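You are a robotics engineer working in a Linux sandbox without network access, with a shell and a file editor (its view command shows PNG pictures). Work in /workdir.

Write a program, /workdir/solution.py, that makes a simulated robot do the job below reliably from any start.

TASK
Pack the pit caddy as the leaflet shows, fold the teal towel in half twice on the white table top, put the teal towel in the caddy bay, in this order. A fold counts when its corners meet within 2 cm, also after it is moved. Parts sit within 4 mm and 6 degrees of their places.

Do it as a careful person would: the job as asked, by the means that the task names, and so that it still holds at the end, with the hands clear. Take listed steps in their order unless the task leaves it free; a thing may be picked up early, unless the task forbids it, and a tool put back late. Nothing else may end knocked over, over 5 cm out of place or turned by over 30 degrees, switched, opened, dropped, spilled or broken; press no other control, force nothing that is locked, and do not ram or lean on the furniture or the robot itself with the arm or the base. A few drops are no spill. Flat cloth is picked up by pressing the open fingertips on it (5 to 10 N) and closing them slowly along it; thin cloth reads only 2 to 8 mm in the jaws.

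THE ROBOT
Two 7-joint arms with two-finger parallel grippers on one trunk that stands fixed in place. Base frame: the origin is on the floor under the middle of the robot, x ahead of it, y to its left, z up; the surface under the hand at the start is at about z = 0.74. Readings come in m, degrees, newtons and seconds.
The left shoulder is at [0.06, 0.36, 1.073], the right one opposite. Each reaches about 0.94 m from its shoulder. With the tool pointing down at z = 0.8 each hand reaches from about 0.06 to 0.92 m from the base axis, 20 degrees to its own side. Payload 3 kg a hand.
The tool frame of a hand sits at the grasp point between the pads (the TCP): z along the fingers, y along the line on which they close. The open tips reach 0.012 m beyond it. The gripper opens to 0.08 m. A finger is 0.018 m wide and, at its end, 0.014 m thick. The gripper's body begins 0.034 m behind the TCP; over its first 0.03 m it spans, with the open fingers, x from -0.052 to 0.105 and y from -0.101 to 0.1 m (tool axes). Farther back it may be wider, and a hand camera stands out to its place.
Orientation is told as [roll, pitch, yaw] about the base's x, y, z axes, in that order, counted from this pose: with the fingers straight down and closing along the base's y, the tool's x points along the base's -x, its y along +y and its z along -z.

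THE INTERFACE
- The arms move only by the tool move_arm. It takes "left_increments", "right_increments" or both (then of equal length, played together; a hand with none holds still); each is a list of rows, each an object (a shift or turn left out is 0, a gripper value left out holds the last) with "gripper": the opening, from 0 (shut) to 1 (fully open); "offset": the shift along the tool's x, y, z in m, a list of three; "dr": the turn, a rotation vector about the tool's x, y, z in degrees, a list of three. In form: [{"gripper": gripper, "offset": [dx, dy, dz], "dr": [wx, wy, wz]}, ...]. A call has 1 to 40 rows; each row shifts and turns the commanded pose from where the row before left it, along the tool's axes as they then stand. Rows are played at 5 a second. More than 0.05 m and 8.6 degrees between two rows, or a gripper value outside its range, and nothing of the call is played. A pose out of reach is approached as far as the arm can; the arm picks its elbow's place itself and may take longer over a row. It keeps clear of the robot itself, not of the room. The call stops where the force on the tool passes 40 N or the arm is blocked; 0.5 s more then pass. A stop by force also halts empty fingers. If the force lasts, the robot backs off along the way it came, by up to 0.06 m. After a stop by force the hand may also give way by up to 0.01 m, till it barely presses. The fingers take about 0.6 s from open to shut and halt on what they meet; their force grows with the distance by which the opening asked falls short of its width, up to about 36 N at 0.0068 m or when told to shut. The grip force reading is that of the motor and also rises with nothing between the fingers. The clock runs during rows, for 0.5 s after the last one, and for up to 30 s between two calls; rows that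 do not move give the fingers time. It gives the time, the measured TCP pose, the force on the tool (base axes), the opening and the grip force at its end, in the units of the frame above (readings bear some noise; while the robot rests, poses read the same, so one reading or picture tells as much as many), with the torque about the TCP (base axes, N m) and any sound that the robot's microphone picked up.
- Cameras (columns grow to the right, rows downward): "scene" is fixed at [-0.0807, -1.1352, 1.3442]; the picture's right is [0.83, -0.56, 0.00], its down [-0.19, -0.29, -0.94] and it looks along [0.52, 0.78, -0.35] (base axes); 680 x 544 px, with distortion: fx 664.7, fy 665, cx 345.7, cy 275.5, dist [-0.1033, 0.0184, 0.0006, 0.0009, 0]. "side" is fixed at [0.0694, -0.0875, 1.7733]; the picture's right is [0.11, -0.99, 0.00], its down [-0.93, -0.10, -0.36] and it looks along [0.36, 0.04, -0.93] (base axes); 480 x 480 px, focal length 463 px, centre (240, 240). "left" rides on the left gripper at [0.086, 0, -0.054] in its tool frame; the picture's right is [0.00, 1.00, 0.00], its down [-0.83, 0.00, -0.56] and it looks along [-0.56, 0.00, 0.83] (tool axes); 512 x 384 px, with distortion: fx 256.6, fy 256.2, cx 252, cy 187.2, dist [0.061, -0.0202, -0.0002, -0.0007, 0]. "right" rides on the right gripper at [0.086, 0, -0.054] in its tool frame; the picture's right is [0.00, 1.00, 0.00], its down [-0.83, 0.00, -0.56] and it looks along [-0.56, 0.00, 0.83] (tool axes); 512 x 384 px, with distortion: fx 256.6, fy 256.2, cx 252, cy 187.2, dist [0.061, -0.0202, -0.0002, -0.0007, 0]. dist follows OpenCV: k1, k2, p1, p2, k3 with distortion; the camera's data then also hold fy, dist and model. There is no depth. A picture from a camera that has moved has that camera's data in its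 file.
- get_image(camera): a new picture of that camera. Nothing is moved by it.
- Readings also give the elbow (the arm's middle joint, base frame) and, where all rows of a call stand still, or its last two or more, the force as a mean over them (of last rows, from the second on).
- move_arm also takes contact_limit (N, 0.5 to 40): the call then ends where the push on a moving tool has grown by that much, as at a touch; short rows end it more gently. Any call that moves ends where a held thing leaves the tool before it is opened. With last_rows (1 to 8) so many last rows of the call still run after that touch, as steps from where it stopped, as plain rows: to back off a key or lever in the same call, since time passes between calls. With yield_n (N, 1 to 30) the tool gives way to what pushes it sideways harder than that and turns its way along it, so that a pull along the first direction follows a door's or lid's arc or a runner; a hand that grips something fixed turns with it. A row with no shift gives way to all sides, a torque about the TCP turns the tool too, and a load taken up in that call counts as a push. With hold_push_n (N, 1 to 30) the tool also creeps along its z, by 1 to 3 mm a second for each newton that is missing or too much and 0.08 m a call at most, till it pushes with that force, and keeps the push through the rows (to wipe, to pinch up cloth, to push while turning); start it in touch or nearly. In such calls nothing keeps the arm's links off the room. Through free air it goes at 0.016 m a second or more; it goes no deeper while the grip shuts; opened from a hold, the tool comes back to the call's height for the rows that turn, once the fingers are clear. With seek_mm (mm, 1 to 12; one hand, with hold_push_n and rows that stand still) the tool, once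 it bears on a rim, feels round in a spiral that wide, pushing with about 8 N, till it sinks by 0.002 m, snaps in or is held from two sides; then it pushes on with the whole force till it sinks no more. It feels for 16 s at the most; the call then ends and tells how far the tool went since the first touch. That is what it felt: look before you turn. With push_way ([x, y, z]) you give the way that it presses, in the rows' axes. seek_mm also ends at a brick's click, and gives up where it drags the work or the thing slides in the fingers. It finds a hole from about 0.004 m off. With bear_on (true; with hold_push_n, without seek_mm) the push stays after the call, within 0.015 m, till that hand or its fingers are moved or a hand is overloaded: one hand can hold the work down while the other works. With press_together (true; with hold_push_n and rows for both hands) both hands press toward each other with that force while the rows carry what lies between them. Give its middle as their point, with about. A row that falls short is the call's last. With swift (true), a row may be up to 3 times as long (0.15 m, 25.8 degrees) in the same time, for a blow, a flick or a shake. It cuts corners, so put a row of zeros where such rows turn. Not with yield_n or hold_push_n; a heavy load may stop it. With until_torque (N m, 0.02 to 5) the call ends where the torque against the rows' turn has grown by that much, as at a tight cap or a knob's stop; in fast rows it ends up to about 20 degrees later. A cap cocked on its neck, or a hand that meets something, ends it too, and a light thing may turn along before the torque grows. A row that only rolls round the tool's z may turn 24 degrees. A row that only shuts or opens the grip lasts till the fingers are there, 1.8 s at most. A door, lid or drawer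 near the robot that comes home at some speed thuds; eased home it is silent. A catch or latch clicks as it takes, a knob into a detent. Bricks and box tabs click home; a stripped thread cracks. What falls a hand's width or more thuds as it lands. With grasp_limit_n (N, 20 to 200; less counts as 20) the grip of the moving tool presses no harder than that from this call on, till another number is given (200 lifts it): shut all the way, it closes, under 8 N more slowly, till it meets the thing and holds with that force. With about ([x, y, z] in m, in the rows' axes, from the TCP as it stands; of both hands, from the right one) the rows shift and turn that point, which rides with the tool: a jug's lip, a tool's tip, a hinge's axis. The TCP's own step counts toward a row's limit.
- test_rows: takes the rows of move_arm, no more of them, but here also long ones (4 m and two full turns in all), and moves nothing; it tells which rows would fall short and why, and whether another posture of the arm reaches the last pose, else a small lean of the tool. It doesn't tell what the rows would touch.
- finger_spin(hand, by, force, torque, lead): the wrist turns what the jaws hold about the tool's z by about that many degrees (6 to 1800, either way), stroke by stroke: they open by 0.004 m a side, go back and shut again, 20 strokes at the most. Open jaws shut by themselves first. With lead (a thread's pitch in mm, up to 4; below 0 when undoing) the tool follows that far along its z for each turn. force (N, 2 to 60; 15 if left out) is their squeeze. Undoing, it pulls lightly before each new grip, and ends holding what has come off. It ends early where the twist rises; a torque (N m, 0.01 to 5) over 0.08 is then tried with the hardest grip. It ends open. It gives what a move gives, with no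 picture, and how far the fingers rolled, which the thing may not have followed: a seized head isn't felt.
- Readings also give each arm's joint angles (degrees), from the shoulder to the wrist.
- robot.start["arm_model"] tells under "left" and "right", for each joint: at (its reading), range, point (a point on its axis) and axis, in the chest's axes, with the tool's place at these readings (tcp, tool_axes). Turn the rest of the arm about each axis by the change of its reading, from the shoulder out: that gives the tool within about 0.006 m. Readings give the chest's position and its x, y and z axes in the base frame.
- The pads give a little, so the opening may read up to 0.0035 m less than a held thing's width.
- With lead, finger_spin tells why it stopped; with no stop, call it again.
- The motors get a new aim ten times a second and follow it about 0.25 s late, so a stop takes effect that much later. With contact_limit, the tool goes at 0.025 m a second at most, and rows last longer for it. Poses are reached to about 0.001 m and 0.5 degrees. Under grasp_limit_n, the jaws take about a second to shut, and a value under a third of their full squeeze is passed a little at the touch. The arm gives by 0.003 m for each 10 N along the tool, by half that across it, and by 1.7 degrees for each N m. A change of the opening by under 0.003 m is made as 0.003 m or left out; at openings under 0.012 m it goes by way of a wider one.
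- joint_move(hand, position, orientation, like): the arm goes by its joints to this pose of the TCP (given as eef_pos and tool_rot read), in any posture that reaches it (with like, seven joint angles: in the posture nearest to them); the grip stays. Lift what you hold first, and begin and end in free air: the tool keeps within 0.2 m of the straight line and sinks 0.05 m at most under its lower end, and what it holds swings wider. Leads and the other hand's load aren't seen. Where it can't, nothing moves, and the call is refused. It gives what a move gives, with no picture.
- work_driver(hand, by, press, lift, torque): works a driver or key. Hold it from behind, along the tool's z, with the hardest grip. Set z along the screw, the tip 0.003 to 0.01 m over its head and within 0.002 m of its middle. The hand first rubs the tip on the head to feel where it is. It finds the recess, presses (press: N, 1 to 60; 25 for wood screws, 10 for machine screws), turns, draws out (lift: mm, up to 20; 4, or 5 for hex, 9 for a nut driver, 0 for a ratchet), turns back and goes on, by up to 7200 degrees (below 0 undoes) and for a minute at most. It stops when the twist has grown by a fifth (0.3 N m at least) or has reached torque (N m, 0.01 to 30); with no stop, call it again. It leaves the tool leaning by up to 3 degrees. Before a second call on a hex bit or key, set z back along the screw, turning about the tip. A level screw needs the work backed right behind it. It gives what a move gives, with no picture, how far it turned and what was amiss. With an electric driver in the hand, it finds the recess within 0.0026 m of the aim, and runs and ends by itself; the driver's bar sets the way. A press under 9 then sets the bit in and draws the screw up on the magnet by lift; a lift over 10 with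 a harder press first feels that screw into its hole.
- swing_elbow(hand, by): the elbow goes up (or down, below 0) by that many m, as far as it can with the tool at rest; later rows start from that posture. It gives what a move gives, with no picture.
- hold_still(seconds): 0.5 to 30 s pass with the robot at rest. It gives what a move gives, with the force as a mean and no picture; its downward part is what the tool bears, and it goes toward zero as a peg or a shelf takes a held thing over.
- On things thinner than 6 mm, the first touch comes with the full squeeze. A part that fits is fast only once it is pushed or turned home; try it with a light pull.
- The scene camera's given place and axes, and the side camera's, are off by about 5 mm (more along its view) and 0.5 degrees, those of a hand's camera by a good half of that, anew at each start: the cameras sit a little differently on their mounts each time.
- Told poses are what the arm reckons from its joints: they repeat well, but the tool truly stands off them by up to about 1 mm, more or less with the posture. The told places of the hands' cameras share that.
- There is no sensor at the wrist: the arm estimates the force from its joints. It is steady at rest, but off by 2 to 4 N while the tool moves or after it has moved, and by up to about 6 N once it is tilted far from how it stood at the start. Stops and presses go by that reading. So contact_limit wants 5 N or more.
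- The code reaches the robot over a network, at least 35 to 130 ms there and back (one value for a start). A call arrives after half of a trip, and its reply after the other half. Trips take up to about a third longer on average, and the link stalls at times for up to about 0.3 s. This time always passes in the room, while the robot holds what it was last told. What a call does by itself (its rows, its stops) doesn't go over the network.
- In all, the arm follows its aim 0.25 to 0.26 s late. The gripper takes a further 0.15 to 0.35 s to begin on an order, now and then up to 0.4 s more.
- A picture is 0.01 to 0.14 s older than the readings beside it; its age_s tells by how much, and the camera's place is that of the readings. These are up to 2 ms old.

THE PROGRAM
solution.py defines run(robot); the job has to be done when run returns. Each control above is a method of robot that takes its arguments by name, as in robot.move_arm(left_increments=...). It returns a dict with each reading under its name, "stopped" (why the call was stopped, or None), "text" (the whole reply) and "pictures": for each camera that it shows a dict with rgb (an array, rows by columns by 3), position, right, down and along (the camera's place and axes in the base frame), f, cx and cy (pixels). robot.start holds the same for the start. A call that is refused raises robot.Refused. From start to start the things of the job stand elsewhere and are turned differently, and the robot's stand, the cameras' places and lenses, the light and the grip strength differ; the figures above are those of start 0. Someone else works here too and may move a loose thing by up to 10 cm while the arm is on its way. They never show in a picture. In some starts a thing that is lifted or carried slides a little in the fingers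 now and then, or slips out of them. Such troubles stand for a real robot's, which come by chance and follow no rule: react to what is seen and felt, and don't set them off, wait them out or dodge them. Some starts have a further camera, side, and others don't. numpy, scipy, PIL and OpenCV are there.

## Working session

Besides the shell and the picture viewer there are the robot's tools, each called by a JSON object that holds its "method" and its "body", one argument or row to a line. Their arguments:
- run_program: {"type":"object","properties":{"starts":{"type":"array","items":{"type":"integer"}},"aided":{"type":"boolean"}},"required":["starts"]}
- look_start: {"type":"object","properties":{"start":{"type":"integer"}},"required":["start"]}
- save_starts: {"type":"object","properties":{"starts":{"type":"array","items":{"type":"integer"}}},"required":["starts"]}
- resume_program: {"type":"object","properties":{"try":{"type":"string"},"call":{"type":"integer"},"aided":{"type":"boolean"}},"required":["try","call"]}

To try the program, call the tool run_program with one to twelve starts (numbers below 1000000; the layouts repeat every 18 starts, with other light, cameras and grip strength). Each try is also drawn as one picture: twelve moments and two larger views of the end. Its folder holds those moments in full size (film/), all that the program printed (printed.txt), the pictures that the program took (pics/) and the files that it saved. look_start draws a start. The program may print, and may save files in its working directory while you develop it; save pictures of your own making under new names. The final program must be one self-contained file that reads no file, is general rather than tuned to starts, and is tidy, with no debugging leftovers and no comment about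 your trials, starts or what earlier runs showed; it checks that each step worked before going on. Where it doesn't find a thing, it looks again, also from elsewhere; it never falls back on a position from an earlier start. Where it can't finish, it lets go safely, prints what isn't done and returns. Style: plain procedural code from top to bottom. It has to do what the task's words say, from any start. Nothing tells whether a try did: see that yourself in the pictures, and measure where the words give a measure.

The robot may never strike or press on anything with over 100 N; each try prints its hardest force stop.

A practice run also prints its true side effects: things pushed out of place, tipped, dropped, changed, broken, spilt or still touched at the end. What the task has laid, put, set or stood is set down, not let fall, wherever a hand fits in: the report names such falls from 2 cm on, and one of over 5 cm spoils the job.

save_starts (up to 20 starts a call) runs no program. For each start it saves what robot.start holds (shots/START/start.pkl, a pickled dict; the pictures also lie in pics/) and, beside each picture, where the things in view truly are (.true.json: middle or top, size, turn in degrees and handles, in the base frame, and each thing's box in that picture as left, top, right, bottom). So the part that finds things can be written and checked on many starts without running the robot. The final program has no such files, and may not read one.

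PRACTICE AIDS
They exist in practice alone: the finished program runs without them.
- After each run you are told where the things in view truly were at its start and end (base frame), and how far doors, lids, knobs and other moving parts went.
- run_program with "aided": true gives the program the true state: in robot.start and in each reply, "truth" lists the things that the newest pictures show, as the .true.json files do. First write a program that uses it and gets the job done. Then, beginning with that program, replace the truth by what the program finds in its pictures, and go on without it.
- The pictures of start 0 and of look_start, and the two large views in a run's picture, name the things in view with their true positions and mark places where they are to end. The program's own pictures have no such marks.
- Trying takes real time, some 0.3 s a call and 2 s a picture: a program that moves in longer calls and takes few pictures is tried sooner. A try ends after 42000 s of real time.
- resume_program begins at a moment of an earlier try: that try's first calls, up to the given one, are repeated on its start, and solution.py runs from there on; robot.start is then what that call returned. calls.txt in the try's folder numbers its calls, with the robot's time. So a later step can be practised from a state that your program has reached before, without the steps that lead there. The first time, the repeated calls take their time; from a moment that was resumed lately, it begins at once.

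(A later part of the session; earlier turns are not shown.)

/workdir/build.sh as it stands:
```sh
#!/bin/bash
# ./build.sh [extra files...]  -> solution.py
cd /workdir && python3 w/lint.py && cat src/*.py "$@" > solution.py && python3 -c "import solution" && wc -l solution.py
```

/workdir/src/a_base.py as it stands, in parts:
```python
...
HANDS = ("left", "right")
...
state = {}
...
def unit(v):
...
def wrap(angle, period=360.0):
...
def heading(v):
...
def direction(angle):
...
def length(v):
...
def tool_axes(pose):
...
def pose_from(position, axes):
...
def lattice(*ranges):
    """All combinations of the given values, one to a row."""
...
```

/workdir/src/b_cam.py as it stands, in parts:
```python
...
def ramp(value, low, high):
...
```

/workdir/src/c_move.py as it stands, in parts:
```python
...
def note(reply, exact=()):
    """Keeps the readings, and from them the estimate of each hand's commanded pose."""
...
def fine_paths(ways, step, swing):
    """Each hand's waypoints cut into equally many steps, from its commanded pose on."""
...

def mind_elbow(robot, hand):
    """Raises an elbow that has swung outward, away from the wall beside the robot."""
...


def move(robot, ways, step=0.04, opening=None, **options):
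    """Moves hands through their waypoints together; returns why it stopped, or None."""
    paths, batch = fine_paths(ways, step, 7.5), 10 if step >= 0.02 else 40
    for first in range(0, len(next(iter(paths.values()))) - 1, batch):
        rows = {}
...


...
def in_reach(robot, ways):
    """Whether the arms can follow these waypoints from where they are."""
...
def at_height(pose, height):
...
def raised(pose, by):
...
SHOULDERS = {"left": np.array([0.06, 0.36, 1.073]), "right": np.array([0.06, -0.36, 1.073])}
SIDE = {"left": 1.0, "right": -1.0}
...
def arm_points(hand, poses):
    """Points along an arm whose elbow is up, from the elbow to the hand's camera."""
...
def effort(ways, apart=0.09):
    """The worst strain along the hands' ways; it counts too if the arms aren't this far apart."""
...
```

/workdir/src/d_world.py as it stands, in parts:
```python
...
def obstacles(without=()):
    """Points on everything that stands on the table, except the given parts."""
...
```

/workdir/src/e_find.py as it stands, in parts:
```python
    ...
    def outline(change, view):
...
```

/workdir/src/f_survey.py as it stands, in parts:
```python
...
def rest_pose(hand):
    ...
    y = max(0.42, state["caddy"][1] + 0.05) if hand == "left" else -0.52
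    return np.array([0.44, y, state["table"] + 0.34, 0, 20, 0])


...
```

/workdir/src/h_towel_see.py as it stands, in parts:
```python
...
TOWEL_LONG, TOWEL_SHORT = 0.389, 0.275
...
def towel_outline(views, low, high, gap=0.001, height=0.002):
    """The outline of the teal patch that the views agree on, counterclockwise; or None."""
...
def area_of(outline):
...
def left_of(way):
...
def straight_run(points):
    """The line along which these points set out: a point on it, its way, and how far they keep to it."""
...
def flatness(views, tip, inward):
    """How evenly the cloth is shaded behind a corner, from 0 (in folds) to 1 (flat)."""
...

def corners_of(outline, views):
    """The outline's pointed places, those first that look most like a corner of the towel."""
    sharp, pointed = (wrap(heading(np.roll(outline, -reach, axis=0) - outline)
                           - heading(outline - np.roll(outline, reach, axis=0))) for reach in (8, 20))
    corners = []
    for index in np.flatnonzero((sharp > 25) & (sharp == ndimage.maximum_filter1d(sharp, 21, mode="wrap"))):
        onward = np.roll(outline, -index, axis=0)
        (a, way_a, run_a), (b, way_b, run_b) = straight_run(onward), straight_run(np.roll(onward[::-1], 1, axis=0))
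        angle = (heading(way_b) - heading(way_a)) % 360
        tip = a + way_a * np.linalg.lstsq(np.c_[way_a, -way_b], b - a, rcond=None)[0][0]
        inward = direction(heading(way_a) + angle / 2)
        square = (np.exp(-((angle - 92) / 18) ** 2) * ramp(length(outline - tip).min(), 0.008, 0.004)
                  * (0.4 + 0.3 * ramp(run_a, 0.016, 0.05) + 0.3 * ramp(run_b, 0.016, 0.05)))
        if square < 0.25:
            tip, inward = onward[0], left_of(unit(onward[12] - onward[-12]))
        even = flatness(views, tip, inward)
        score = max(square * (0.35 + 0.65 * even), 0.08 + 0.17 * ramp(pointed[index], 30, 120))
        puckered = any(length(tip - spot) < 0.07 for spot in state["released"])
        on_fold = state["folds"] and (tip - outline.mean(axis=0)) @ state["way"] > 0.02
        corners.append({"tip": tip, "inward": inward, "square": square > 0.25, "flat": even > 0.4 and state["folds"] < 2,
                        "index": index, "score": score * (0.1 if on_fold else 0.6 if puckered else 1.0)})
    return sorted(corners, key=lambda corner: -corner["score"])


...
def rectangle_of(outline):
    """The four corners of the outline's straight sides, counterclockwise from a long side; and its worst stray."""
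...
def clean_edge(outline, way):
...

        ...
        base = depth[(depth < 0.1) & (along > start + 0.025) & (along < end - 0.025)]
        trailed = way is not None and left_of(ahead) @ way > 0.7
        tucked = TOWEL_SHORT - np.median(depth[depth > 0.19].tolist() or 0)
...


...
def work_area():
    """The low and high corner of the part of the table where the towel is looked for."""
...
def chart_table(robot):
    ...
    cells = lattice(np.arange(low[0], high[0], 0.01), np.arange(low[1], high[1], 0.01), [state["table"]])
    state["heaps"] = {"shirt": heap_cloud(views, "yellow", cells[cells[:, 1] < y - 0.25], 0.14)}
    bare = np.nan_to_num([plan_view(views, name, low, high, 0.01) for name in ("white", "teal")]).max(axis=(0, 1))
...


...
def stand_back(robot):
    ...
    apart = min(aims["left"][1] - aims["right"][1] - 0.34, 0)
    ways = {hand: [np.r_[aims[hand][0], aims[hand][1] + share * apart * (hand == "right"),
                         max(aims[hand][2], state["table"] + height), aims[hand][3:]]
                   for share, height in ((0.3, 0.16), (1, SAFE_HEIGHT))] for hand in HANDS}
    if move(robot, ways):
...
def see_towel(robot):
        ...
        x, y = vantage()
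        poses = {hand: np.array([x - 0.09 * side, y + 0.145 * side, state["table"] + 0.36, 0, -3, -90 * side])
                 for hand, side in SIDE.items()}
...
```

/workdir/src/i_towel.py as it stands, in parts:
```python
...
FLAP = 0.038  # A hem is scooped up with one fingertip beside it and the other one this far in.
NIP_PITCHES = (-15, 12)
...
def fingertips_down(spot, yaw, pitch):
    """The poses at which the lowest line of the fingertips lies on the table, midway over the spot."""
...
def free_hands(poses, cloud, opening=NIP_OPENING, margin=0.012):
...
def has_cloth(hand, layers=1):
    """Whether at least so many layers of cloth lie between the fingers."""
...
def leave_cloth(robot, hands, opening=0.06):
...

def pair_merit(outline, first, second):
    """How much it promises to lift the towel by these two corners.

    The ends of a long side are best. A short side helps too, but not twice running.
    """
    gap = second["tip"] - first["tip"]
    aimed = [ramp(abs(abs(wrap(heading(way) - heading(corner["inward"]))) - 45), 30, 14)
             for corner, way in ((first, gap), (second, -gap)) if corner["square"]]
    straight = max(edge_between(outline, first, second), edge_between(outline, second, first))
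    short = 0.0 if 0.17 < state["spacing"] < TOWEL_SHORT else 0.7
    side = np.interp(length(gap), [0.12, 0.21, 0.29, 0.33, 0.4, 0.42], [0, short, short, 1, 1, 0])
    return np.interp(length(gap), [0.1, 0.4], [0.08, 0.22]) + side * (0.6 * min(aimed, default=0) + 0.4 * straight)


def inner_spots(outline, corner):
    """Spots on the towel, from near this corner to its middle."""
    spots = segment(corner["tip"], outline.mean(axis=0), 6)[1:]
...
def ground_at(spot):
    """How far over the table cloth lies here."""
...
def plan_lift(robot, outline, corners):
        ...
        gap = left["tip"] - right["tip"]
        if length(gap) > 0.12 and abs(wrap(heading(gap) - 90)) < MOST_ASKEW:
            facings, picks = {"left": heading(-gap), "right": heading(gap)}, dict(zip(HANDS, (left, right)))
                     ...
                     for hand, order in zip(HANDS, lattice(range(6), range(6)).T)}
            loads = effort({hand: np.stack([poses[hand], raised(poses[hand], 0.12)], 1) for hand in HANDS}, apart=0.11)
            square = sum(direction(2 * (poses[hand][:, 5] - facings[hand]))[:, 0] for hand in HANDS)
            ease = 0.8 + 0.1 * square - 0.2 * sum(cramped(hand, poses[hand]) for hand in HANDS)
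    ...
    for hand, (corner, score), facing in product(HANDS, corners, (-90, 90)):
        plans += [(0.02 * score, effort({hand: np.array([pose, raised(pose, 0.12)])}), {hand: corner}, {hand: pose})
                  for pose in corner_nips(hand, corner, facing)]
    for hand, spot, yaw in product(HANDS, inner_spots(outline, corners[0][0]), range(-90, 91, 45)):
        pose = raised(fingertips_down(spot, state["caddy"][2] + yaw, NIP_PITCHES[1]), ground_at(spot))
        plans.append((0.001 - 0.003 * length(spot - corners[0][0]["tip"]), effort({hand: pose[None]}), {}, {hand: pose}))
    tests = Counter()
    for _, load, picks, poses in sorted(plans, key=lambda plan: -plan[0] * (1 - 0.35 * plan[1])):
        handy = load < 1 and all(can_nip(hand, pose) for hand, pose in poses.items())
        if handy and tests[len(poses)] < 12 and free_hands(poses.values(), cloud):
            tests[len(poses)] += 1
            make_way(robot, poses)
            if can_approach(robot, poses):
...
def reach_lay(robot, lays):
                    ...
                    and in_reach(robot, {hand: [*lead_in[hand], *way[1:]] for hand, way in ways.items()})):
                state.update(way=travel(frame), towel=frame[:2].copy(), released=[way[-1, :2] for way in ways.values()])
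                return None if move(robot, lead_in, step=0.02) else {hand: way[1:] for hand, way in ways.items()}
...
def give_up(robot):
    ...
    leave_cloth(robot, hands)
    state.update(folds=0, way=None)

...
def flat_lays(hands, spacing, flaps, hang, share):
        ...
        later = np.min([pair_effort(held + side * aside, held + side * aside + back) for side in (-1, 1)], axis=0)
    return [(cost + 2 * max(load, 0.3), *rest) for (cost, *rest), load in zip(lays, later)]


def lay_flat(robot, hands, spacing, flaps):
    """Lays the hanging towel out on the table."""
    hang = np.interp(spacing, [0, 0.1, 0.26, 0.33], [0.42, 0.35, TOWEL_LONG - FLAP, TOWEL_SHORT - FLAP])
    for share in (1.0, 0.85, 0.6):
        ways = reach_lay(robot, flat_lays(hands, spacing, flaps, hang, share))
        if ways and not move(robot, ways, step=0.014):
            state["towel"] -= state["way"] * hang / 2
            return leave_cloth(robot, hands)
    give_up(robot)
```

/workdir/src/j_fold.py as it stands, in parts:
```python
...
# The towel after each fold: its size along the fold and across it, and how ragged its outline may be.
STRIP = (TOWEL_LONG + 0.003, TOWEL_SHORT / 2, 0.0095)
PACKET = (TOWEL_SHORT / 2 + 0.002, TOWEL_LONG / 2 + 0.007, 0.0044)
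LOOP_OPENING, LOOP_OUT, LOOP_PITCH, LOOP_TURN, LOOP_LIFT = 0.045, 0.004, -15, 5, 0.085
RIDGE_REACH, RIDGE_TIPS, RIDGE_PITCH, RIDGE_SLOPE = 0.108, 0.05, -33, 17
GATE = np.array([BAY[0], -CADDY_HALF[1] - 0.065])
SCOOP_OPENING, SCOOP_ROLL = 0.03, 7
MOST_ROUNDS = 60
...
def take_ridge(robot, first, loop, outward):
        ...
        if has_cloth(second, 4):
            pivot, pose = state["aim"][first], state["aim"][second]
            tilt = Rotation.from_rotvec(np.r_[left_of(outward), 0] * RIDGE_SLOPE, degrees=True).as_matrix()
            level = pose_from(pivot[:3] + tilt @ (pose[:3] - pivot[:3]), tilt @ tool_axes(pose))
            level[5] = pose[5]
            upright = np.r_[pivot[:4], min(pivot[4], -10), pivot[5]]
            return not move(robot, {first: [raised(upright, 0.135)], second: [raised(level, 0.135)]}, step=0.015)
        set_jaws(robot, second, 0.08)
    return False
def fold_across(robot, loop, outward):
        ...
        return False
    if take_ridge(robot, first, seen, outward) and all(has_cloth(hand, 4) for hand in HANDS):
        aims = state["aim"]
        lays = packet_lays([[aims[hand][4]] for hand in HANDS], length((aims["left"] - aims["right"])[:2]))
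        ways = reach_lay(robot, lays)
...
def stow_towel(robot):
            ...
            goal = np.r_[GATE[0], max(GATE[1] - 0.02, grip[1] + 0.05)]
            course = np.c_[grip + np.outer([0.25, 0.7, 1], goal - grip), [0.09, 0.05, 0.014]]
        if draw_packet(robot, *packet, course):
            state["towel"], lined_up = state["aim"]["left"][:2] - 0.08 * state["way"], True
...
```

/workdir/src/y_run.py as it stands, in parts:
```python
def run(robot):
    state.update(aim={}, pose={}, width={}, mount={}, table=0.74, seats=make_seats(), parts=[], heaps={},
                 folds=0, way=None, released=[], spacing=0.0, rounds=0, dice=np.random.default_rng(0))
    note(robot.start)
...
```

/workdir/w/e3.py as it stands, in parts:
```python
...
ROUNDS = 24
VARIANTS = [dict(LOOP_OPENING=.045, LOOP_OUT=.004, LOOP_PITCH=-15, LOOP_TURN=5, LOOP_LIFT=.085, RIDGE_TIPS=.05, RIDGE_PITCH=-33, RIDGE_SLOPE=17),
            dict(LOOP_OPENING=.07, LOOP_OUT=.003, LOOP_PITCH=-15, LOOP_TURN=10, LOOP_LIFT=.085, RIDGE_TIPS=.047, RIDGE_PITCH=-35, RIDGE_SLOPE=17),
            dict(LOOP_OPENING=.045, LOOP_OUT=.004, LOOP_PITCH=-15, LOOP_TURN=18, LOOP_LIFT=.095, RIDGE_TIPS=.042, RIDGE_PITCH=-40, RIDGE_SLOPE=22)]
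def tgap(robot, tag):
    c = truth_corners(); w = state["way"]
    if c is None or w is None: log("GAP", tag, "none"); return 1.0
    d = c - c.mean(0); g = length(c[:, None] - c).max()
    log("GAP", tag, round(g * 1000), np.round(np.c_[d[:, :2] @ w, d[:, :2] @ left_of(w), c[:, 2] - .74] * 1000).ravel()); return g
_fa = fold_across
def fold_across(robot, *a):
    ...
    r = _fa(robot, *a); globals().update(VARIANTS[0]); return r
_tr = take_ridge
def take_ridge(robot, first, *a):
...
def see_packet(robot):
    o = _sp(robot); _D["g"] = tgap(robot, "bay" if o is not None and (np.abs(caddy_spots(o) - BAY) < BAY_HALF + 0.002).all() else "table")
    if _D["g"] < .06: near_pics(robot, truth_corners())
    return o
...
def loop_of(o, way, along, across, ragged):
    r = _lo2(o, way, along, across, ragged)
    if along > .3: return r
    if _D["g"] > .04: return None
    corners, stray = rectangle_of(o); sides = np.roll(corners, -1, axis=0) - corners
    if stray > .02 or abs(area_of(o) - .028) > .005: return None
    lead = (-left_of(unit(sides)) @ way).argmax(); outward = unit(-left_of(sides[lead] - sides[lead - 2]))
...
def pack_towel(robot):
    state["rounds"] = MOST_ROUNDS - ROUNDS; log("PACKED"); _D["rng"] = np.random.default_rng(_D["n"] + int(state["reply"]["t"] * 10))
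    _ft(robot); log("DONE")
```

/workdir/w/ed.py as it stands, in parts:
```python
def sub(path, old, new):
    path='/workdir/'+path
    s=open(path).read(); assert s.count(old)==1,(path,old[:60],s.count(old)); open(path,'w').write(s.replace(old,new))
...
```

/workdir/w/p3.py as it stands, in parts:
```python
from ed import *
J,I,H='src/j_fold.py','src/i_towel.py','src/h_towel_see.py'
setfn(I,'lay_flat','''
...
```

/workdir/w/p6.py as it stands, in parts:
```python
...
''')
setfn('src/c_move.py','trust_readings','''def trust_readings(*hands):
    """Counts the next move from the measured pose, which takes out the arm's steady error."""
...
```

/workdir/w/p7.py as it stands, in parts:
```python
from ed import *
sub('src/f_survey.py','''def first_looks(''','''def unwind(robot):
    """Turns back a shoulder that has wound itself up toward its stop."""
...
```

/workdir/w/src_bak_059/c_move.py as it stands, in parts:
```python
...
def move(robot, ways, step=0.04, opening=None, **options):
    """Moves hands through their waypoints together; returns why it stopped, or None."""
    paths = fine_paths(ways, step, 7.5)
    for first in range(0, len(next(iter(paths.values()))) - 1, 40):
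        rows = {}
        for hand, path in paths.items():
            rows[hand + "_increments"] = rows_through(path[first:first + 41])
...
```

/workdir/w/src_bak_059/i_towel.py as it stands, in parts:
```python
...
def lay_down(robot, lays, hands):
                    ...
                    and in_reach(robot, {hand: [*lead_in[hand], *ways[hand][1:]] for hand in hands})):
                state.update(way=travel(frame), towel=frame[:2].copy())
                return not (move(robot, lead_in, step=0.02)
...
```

```bash
cd /workdir/w; cp -r ../src src_bak_096; cat > p4.py <<'E'
from ed import *
J,I,H,C='src/j_fold.py','src/i_towel.py','src/h_towel_see.py','src/c_move.py'
sub(J,"0.045, 0.004, -15, 5, 0.085","0.045, 0.004, -15, 18, 0.095")
sub(J,"0.108, 0.05, -33, 17","0.108, 0.042, -40, 22")
sub(J,"SCOOP_OPENING, SCOOP_ROLL = 0.03, 7","SCOOP_OPENING, SCOOP_ROLL, DRAW_LIFT = 0.03, 7, 0.16")
sub(J,'''            pivot, pose = state["aim"][first], state["aim"][second]
            tilt = Rotation.from_rotvec(np.r_[left_of(outward), 0] * RIDGE_SLOPE, degrees=True).as_matrix()
            level = pose_from(pivot[:3] + tilt @ (pose[:3] - pivot[:3]), tilt @ tool_axes(pose))
            level[5] = pose[5]
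            upright = np.r_[pivot[:4], min(pivot[4], -10), pivot[5]]
            return not move(robot, {first: [raised(upright, 0.135)], second: [raised(level, 0.135)]}, step=0.015)
''','''            pivot, pose = (raised(state["aim"][hand], 0.135) for hand in (first, second))
            tilt = Rotation.from_rotvec(np.r_[left_of(outward), 0] * RIDGE_SLOPE, degrees=True)
            level = {first: [np.r_[pivot[:4], -16, pivot[5]]],
                     second: [np.r_[pivot[:3] + tilt.apply(pose[:3] - pivot[:3]), 0, -20, pose[5]]]}
            return move(robot, level, step=0.015) in (None, "out of reach")
''')
sub(J,'''and all(has_cloth(hand, 4) for hand in HANDS):
        aims = state["aim"]
        lays = packet_lays([[aims[hand][4]] for hand in HANDS], length(''','''and all(map(has_cloth, HANDS)):
        aims = state["aim"]
        lays = packet_lays([[aims[hand][4], -25] for hand in HANDS], length(''')
sub(J,'''            course = np.c_[grip + np.outer([0.25, 0.7, 1], goal - grip), [0.09, 0.05, 0.014]]
''','''            course = np.c_[goal - np.outer([1.3, 0.5, 0], unit(goal - grip)) * DRAW_LIFT,
                           [DRAW_LIFT, 0.65 * DRAW_LIFT, 0.014]]
''')
sub(J,"TOWEL_SHORT / 2, 0.0095)","TOWEL_SHORT / 2, 0.0103)")
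# lays
setfn(I,'lay_flat','''
def lay_flat(robot, hands, spacing, flaps):
    """Lays the hanging towel out on the table, at its full length if there is room."""
    hang = np.interp(spacing, [0, 0.1, 0.26, 0.33], [0.42, 0.35, TOWEL_LONG - FLAP, TOWEL_SHORT - FLAP])
    for shares in ((1.0, 0.85), (0.6,)):
        ways = reach_lay(robot, [lay for share in shares for lay in flat_lays(hands, spacing, flaps, hang, share)])
        if ways and not move(robot, ways, step=0.014):
            state["towel"] -= state["way"] * hang / 2
            return leave_cloth(robot, hands)
    give_up(robot)
''')
sub(I,"    return [(cost + 2 * max(load, 0.3), *rest) for","    slack = (1 - share) * (7 if spacing > TOWEL_SHORT else 3)\n    return [(cost + slack + 2 * max(load, 0.3), *rest) for")
sub(H,'y - 0.25], 0.14)}','y - 0.25], 0.10)}')
# scorer
setfn(H,'corners_of','''
def corners_of(outline, views):
    """The outline's pointed places, each with the odds of its being a corner of the towel, the likeliest first."""
    tiny, sharp, pointed, wide = (wrap(heading(np.roll(outline, -reach, axis=0) - outline)
                                       - heading(outline - np.roll(outline, reach, axis=0))) for reach in (4, 8, 20, 40))
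    ahead = (outline - outline.mean(axis=0)) @ state["way"]
    odds = np.exp(1.3 * ramp(tiny, 20, 70) + 1.4 * ramp(pointed, 30, 120) + 0.011 * wide
                  + 28 * area_of(outline) - 6 * ahead - 3.6) * np.where(ahead > 0.02, 0.05 ** bool(state["folds"]), 1)
    corners = []
    for index in np.flatnonzero((sharp > 25) & (sharp == ndimage.maximum_filter1d(sharp, 21, mode="wrap"))):
        onward = np.roll(outline, -index, axis=0)
        (a, way_a, run_a), (b, way_b, run_b) = straight_run(onward), straight_run(np.roll(onward[::-1], 1, axis=0))
        angle = (heading(way_b) - heading(way_a)) % 360
        tip = a + way_a * np.linalg.lstsq(np.c_[way_a, -way_b], b - a, rcond=None)[0][0]
        inward = direction(heading(way_a) + angle / 2)
        square = (np.exp(-((angle - 92) / 18) ** 2) * ramp(length(outline - tip).min(), 0.008, 0.004)
                  * (0.4 + 0.3 * ramp(run_a, 0.016, 0.05) + 0.3 * ramp(run_b, 0.016, 0.05))) > 0.25
        if not square:
            tip, inward = onward[0], left_of(unit(onward[12] - onward[-12]))
        corners.append({"tip": tip, "inward": inward, "square": square, "score": odds[index] / (1 + odds[index]),
                        "flat": flatness(views, tip, inward) > 0.4 and state["folds"] < 2})
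    return sorted(corners, key=lambda corner: -corner["score"])
''')
s=open('/workdir/'+H).read(); import re
s=re.sub(r'def edge_between\(.*?\n\n\n','',s,1,re.S); open('/workdir/'+H,'w').write(s)
sub(H,"trailed = way is not None and left_of(ahead) @ way > 0.7","trailed = left_of(ahead) @ way > 0.7")
sub(I,"state.update(folds=0, way=None)","state.update(folds=0, way=np.zeros(2))")
sub(I,"state.update(way=travel(frame), towel=frame[:2].copy(), released=[way[-1, :2] for way in ways.values()])","state.update(way=travel(frame), towel=frame[:2].copy())")
sub('src/y_run.py',"folds=0, way=None, released=[], ","folds=0, way=np.zeros(2), ")
setfn(I,'pair_merit','''
def pair_merit(outline, first, second):
    """How much it promises to lift the towel by these two points of its outline.

    The ends of a side are best, those of a long one once the towel is fairly open. The ends of a
    diagonal lead nowhere, and neither does a short side twice running.
    """
    gap = length(second - first)
    beside = (outline - first) @ left_of(unit(second - first))
    is_side = ramp(min(beside.max(), -beside.min()), 0.06, 0.015) * ramp(gap, 0.42, 0.395)
    diagonal = ramp(gap / length(outline[::5, None] - outline[::5]).max(), 0.85, 1)
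    is_long = ramp(gap, 0.28, 0.32)
    repeated = (1 - is_long) * (0.17 < state["spacing"] < TOWEL_SHORT)
    promise = is_side * (1 - 0.8 * diagonal) * (1 + 1.5 * is_long * ramp(area_of(outline), 0.06, 0.08))
    return (0.3 + promise) * (1 - 0.6 * repeated) * ramp(gap, 0.06, 0.2)
''')
setfn(I,'inner_spots','''
def inner_spots(outline):
    spots = lattice(*map(span, outline.min(axis=0), outline.max(axis=0), (0.025, 0.025)))
    return spots[[cv2.pointPolygonTest(np.float32(outline), spot, True) > 0.006 for spot in spots.tolist()]]
''')
sub(I,"if length(gap) > 0.12 and","if length(gap) > 0.17 and")
sub(I,"for hand in HANDS}, apart=0.11)\n            square","for hand in HANDS}, apart=0.12)\n            square")
sub(I,"(0.02 * score, effort","(0.012 * score, effort")
sub(I,'''    for hand, spot, yaw in product(HANDS, inner_spots(outline, corners[0][0]), range(-90, 91, 45)):
        pose = raised(fingertips_down(spot, state["caddy"][2] + yaw, NIP_PITCHES[1]), ground_at(spot))
        plans.append((0.001 - 0.003 * length(spot - corners[0][0]["tip"]), effort({hand: pose[None]}), {}, {hand: pose}))
''','''    for hand, spot, yaw in product(HANDS, inner_spots(outline), (-90, 0, 90)):
        pose = raised(fingertips_down(spot, state["caddy"][2] + yaw, NIP_PITCHES[1]), ground_at(spot))
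        plans.append((-length(spot - corners[0][0]["tip"]), effort({hand: pose[None]}), {}, {hand: pose}))
''')
sub(I,'''        if handy and tests[len(poses)] < 12 and free_hands(poses.values(), cloud):
            tests[len(poses)] += 1
''','''        sort = (bool(picks), *poses)
        if handy and tests[sort] < 12 and free_hands(poses.values(), cloud):
            tests[sort] += 1
''')
# elbow
setfn(C,'mind_elbow','''
def wall_gap(elbow):
    """How far an elbow may still swing before the arm touches the wall on the left."""
    return state["walls"][1] - 0.055 - np.asarray(elbow)[..., 1]


def mind_elbow(robot, hand):
    """Raises an elbow that has swung outward, away from the wall beside the robot."""
    elbow = state["reply"][hand + "_elbow"]
    astray = SIDE[hand] * (elbow - arm_points(hand, state["pose"][hand])[0])[1]
    if astray > (0.015 if wall_gap(elbow) < 0.08 else 0.07):
        note(robot.swing_elbow(hand=hand, by=0.2))


def roomy(hand, pose):
    """The pose, moved ahead till the elbow no longer has to swing back behind the shoulder."""
    pose = np.array(pose, float)
    while arm_points(hand, pose)[0, 0] < SHOULDERS[hand][0] - 0.005:
        pose[0] += 0.01
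    return pose
''')
sub(C,'''    paths, batch = fine_paths(ways, step, 7.5), 10 if step >= 0.02 else 40
''','''    paths = fine_paths(ways, step, 7.5)
    near_wall = "left" in ways and wall_gap(arm_points("left", np.array(paths["left"]))[:, 0]).min() < 0.13
    batch = 40 if step < 0.02 else 4 if near_wall else 10
''')
sub('src/y_run.py',"table=0.74, seats","table=0.74, walls=np.ones(2), seats")
sub(H,'''    ways = {hand: [np.r_[aims[hand][0], aims[hand][1] + share * apart * (hand == "right"),
                         max(aims[hand][2], state["table"] + height), aims[hand][3:]]
''','''    ways = {hand: [roomy(hand, np.r_[aims[hand][0], aims[hand][1] + share * apart * (hand == "right"),
                                     max(aims[hand][2], state["table"] + height), aims[hand][3:]])
''')
sub(H,"poses = {hand: np.array([x - 0.09 * side,","poses = {hand: roomy(hand, [x - 0.09 * side,")
sub('src/f_survey.py',"return np.array([0.44, y,","return np.array([0.46, y,")
E
python3 p4.py; cd ..; grep -n '"way"\] is\|way is\|released\|"index"' src/*.py w/e3.py w/dev.py; python3 w/lint.py
```

```text
src/b_cam.py:100:    the layer is higher, layer name, least step). Leeway is how far each parameter is expected
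src/e_find.py:111:    Leeway is given as three shifts along and three turns about the axes of the frame.
src/g_pack.py:204:    """The part in its seat, turned about its axis and released a little over its rest."""
dup []
undefined set() shadow {('seat_goal', 'lift'), ('project', 'flat'), ('likeness', 'product'), ('fill_seat', 'lift'), ('straight_run', 'run'), ('add', 'shift'), ('finger_mask', 'block'), ('sight_lines', 'flat')}
unused ['on_level'] long lines 12/workdir/w/p4.py:67: DeprecationWarning: 'count' is passed as positional argument
  s=re.sub(r'def edge_between\(.*?\n\n\n','',s,1,re.S); open('/workdir/'+H,'w').write(s)
```

```bash
cd /workdir/w; cat > p5.py <<'E'
from ed import *
sub('src/i_towel.py','plans.append((-length(spot - corners[0][0]["tip"]), ','plans.append((1e-7 / length(spot - corners[0][0]["tip"]), ')
s=open('e3.py').read()
a=s.index('VARIANTS = ['); b=s.index('def tgap')
s=s[:a]+s[b:]
a=s.index('_fa = fold_across'); b=s.index('_tr = take_ridge')
s=s[:a]+s[b:]
s=s.replace('if c is None or w is None:','if c is None or not w.any():')
s=s.replace('''    if _D["g"] < .06: near_pics''','''    global DRAW_LIFT; DRAW_LIFT = float(_D["rng"].choice([.14, .16, .175]))
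    if _D["g"] < .08: near_pics''')
s=s.replace('''    if along > .3: return r
''','''    if along > .3:
        if abs(area_of(o) - .053) < .008: strip_pics(_D["robot"], o, way)
        return r
''')
s=s.replace('''    state["rounds"] = MOST_ROUNDS - ROUNDS;''','''    _D["robot"] = robot; state["rounds"] = MOST_ROUNDS - ROUNDS;''')
s+='''_dp = draw_packet
def draw_packet(robot, loop, outward, course):
    log("DRAW", round(course[:, 2].max() * 1000)); return _dp(robot, loop, outward, course)
def strip_pics(robot, o, way):
    cs = rectangle_of(o)[0]; free = cs[np.argsort(cs @ way)[:2]]; free = free[np.argsort(-free[:, 1])]; cloud = obstacles(); poses = {}
    for hand, c in zip(HANDS, free):
        at = c + .02 * unit(cs.mean(0) - c) + .01 * way
        for h in (.07, .095, .12, .15, .18):
            pose = np.r_[at, state["table"] + h, 0, 25, -SIDE[hand] * 45]; pose[:2] -= (tool_axes(pose) @ [.086, 0, -.054])[:2]
            if free_hands([pose, raised(pose, .04)], cloud, .08, .02): break
        poses[hand] = pose
    ways = {hand: [at_height(p, .28), p] for hand, p in poses.items()}; back = {h: [at_height(p, .28), state["aim"][h].copy()] for h, p in poses.items()}
    if effort({h: np.array(w) for h, w in ways.items()}) < 1.15 and in_reach(robot, ways):
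        move(robot, ways)
        for hand in HANDS: look(robot, hand)
        move(robot, back)
    else: log("NOSTRIPPICS")
'''
open('e3.py','w').write(s)
E
python3 p5.py; cd ..; ./build.sh w/dev.py w/e3.py; ls ckpt | tail -5; grep -n "PACKED" runs/096_start38/log.txt; cat w/exp.py | head -30; cat w/ck.py
```

```text
dup []
undefined set() shadow {('finger_mask', 'block'), ('likeness', 'product'), ('seat_goal', 'lift'), ('straight_run', 'run'), ('sight_lines', 'flat'), ('project', 'flat'), ('add', 'shift'), ('fill_seat', 'lift')}
unused ['on_level'] long lines 12
2393 solution.py
171.pkl
174.pkl
175.pkl
2.pkl
4.pkl
353: 505  763.1 PACKED


# ---------------- experiment harness: resume from a packed state
def _packed_state(robot):
    import glob as _g
    best = None
    for f in sorted(_g.glob("/workdir/ckpt/*.pkl")):
        s = _pk.load(open(f, "rb"))
        if s["_id"] == CKPT: best = s
    state.update(best); state.update(aim={}, folds=0, way=None, rounds=0, parts=[])
    note(robot.start)
    _D["truth"] = robot.start.get("truth")
def towel_truth():
    return [t for t in (_D.get("truth") or []) if "towel" in t["name"]]
def snap(robot, tag="", cams=("scene", "side")):
    for c in cams:
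        try: r = robot.get_image(camera=c)
        except Exception as e: continue
        _D["snaps"] = _D.get("snaps", 0) + 1
        cv2.imwrite("s%02d_%s_%s.png" % (_D["snaps"], tag, c), r["pictures"][c]["rgb"][:, :, ::-1])
    log("SNAP", tag)
def run(robot):
    r = _Robot(robot)
    try:
        _packed_state(r); experiment(r)
    except Exception: log(_tb.format_exc()); print(_tb.format_exc()[-600:])
    _pk.dump({k: x for k, x in state.items() if k not in ("views", "reply")}, open("state.pkl", "wb"))
def tpinch(robot, hand, xy, yaw, opening=0.04, pitch=0, push=7, n=8):
    pose = np.array([xy[0], xy[1], 0.74 + 0.012, 0, pitch, yaw], float)
    hop(robot, {hand: raised(pose, 0.12)}, opening=opening)
from lk import *
run,n,i=sys.argv[1],int(sys.argv[2]),int(sys.argv[3])
L=[L for L in looks(run) if L['n']<=n][-1]; s=pickle.load(open('/workdir/runs/%s/state.pkl'%run,'rb')); s.update(L['state']); s['_id']=i; s['_way']=L['state']['way']; s['_folds']=L['state']['folds']
pickle.dump(s,open('/workdir/ckpt/%d.pkl'%i,'wb')); print(L['n'],L['by'],s['_way'],s['towel'])
```

```bash
cd /workdir/w; cat lk.py; cat > t33.py <<'E'
from lk import *
import time
class R:
    class Refused(Exception): pass
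run='096_start45'
Ls=[L for L in looks(run) if L['by'] in('<listcomp>','see_towel')]
st=pickle.load(open('/workdir/runs/%s/state.pkl'%run,'rb'))
S.in_reach=lambda r,w:True; S.make_way=lambda r,h:None
for i in list(range(0,12,4))+[len(Ls)-2]:
    a,b=Ls[i],Ls[i+1]; S.state.update(st); S.state.update(b['state'])
    if S.state['way'] is None: S.state['way']=np.zeros(2)
    vs=[view(a),view(b)]; o=S.towel_outline(vs,*S.work_area()); t=time.time(); cs=S.corners_of(o,vs); p=S.plan_lift(R,o,cs)
    print(a['n'],[round(c['score'],2) for c in cs],{h:q.round(2) for h,q in p[1].items()},bool(p[0]),round(time.time()-t,1))
t=time.time(); print(len(S.flat_lays(list(S.HANDS),.24,0,.35,1.)),len(S.flat_lays(list(S.HANDS),.24,0,.35,.85)),time.time()-t)
print(S.roomy('left',[.36,.1,1.1,0,-3,-90]),S.roomy('right',[.4,-.3,1.04,0,-15,90]))
E
python3 t33.py
```

```text
import sys; sys.path.insert(0,'/workdir')
import pickle, numpy as np, cv2
import solution as S
S.log=lambda *a: None
def looks(run):
    import glob; out=[]
    for name in sorted(glob.glob('/workdir/runs/%s/looks*.pkl'%run)):
        f=open(name,'rb')
        while True:
            try: out.append(pickle.load(f))
            except EOFError: break
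    return out
def view(L):
    v=S.make_view({**L['pic'],'rgb':cv2.imdecode(L['png'],1)},L['mount']); v['pose']=L['pose']; v['hidden']=S.finger_mask(v,L['pose'],L['width']); return v
def sheet(items,cols,out='/workdir/w/a.png',scale=1):
    ims=[]
    for t,im in items:
        im=cv2.resize(np.ascontiguousarray(im),None,fx=scale,fy=scale,interpolation=cv2.INTER_AREA); cv2.putText(im,t,(4,16),0,.5,(0,255,255),1); ims.append(im)
    while len(ims)%cols: ims.append(ims[0]*0)
    cv2.imwrite(out,np.vstack([np.hstack(ims[i:i+cols]) for i in range(0,len(ims),cols)]))
def bgr(L): return cv2.imdecode(L['png'],1)[:,:,::-1]Traceback (most recent call last):
  File "/workdir/w/t33.py", line 12, in <module>
    vs=[view(a),view(b)]; o=S.towel_outline(vs,*S.work_area()); t=time.time(); cs=S.corners_of(o,vs); p=S.plan_lift(R,o,cs)
                                                                                                        ~~~~~~~~~~~^^^^^^^^
  File "/workdir/solution.py", line 2314, in plan_lift
    picks, poses = _pl2(robot, o, cs)
                   ~~~~^^^^^^^^^^^^^^
  File "/workdir/solution.py", line 2221, in g
    try: r = f(*a, **k)
             ~^^^^^^^^^
  File "/workdir/solution.py", line 1733, in plan_lift
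    merits = left_score * right_score * pair_merit(outline, left, right) * ease
                                        ~~~~~~~~~~^^^^^^^^^^^^^^^^^^^^^^
  File "/workdir/solution.py", line 1697, in pair_merit
    gap = length(second - first)
                 ~~~~~~~^~~~~~~
TypeError: unsupported operand type(s) for -: 'dict' and 'dict'
```

```bash
cd /workdir/w; python3 -c "
from ed import *
sub('src/i_towel.py','pair_merit(outline, left, right)','pair_merit(outline, left[\"tip\"], right[\"tip\"])')"; cd ..; ./build.sh >/dev/null; cd w; python3 t33.py; cd ..; ./build.sh w/dev.py w/e3.py | tail -1
```

```text
333 [np.float64(0.66), np.float64(0.34), np.float64(0.34), np.float64(0.33), np.float64(0.24), np.float64(0.14), np.float64(0.07)] {'left': array([ 7.5000e-01, -5.0000e-02,  7.5000e-01,  0.0000e+00,  1.2000e+01,
       -1.5064e+02]), 'right': array([  0.63,  -0.17,   0.75,   0.  , -15.  ,  49.22])} True 0.1
365 [np.float64(0.84), np.float64(0.39), np.float64(0.38), np.float64(0.35), np.float64(0.25), np.float64(0.21), np.float64(0.17), np.float64(0.12), np.float64(0.06)] {'left': array([ 6.700e-01,  1.000e-02,  7.500e-01,  0.000e+00,  1.200e+01,
       -5.505e+01]), 'right': array([  0.62,  -0.28,   0.75,   0.  , -15.  ,  79.76])} True 0.1
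399 [np.float64(0.88), np.float64(0.87), np.float64(0.83), np.float64(0.64)] {'left': array([ 0.32,  0.08,  0.75,  0.  , 12.  , -9.53]), 'right': array([  0.54,   0.  ,   0.75,   0.  , -15.  , 155.42])} True 0.2
989 [np.float64(0.71), np.float64(0.68), np.float64(0.25), np.float64(0.19)] {'right': array([ 0.38,  0.28,  0.76,  0.  , 12.  ,  0.21])} False 0.2
549 1642 0.9852662086486816
[  0.46   0.1    1.1    0.    -3.   -90.  ] [  0.51  -0.3    1.04   0.   -15.    90.  ]
2393 solution.py
```

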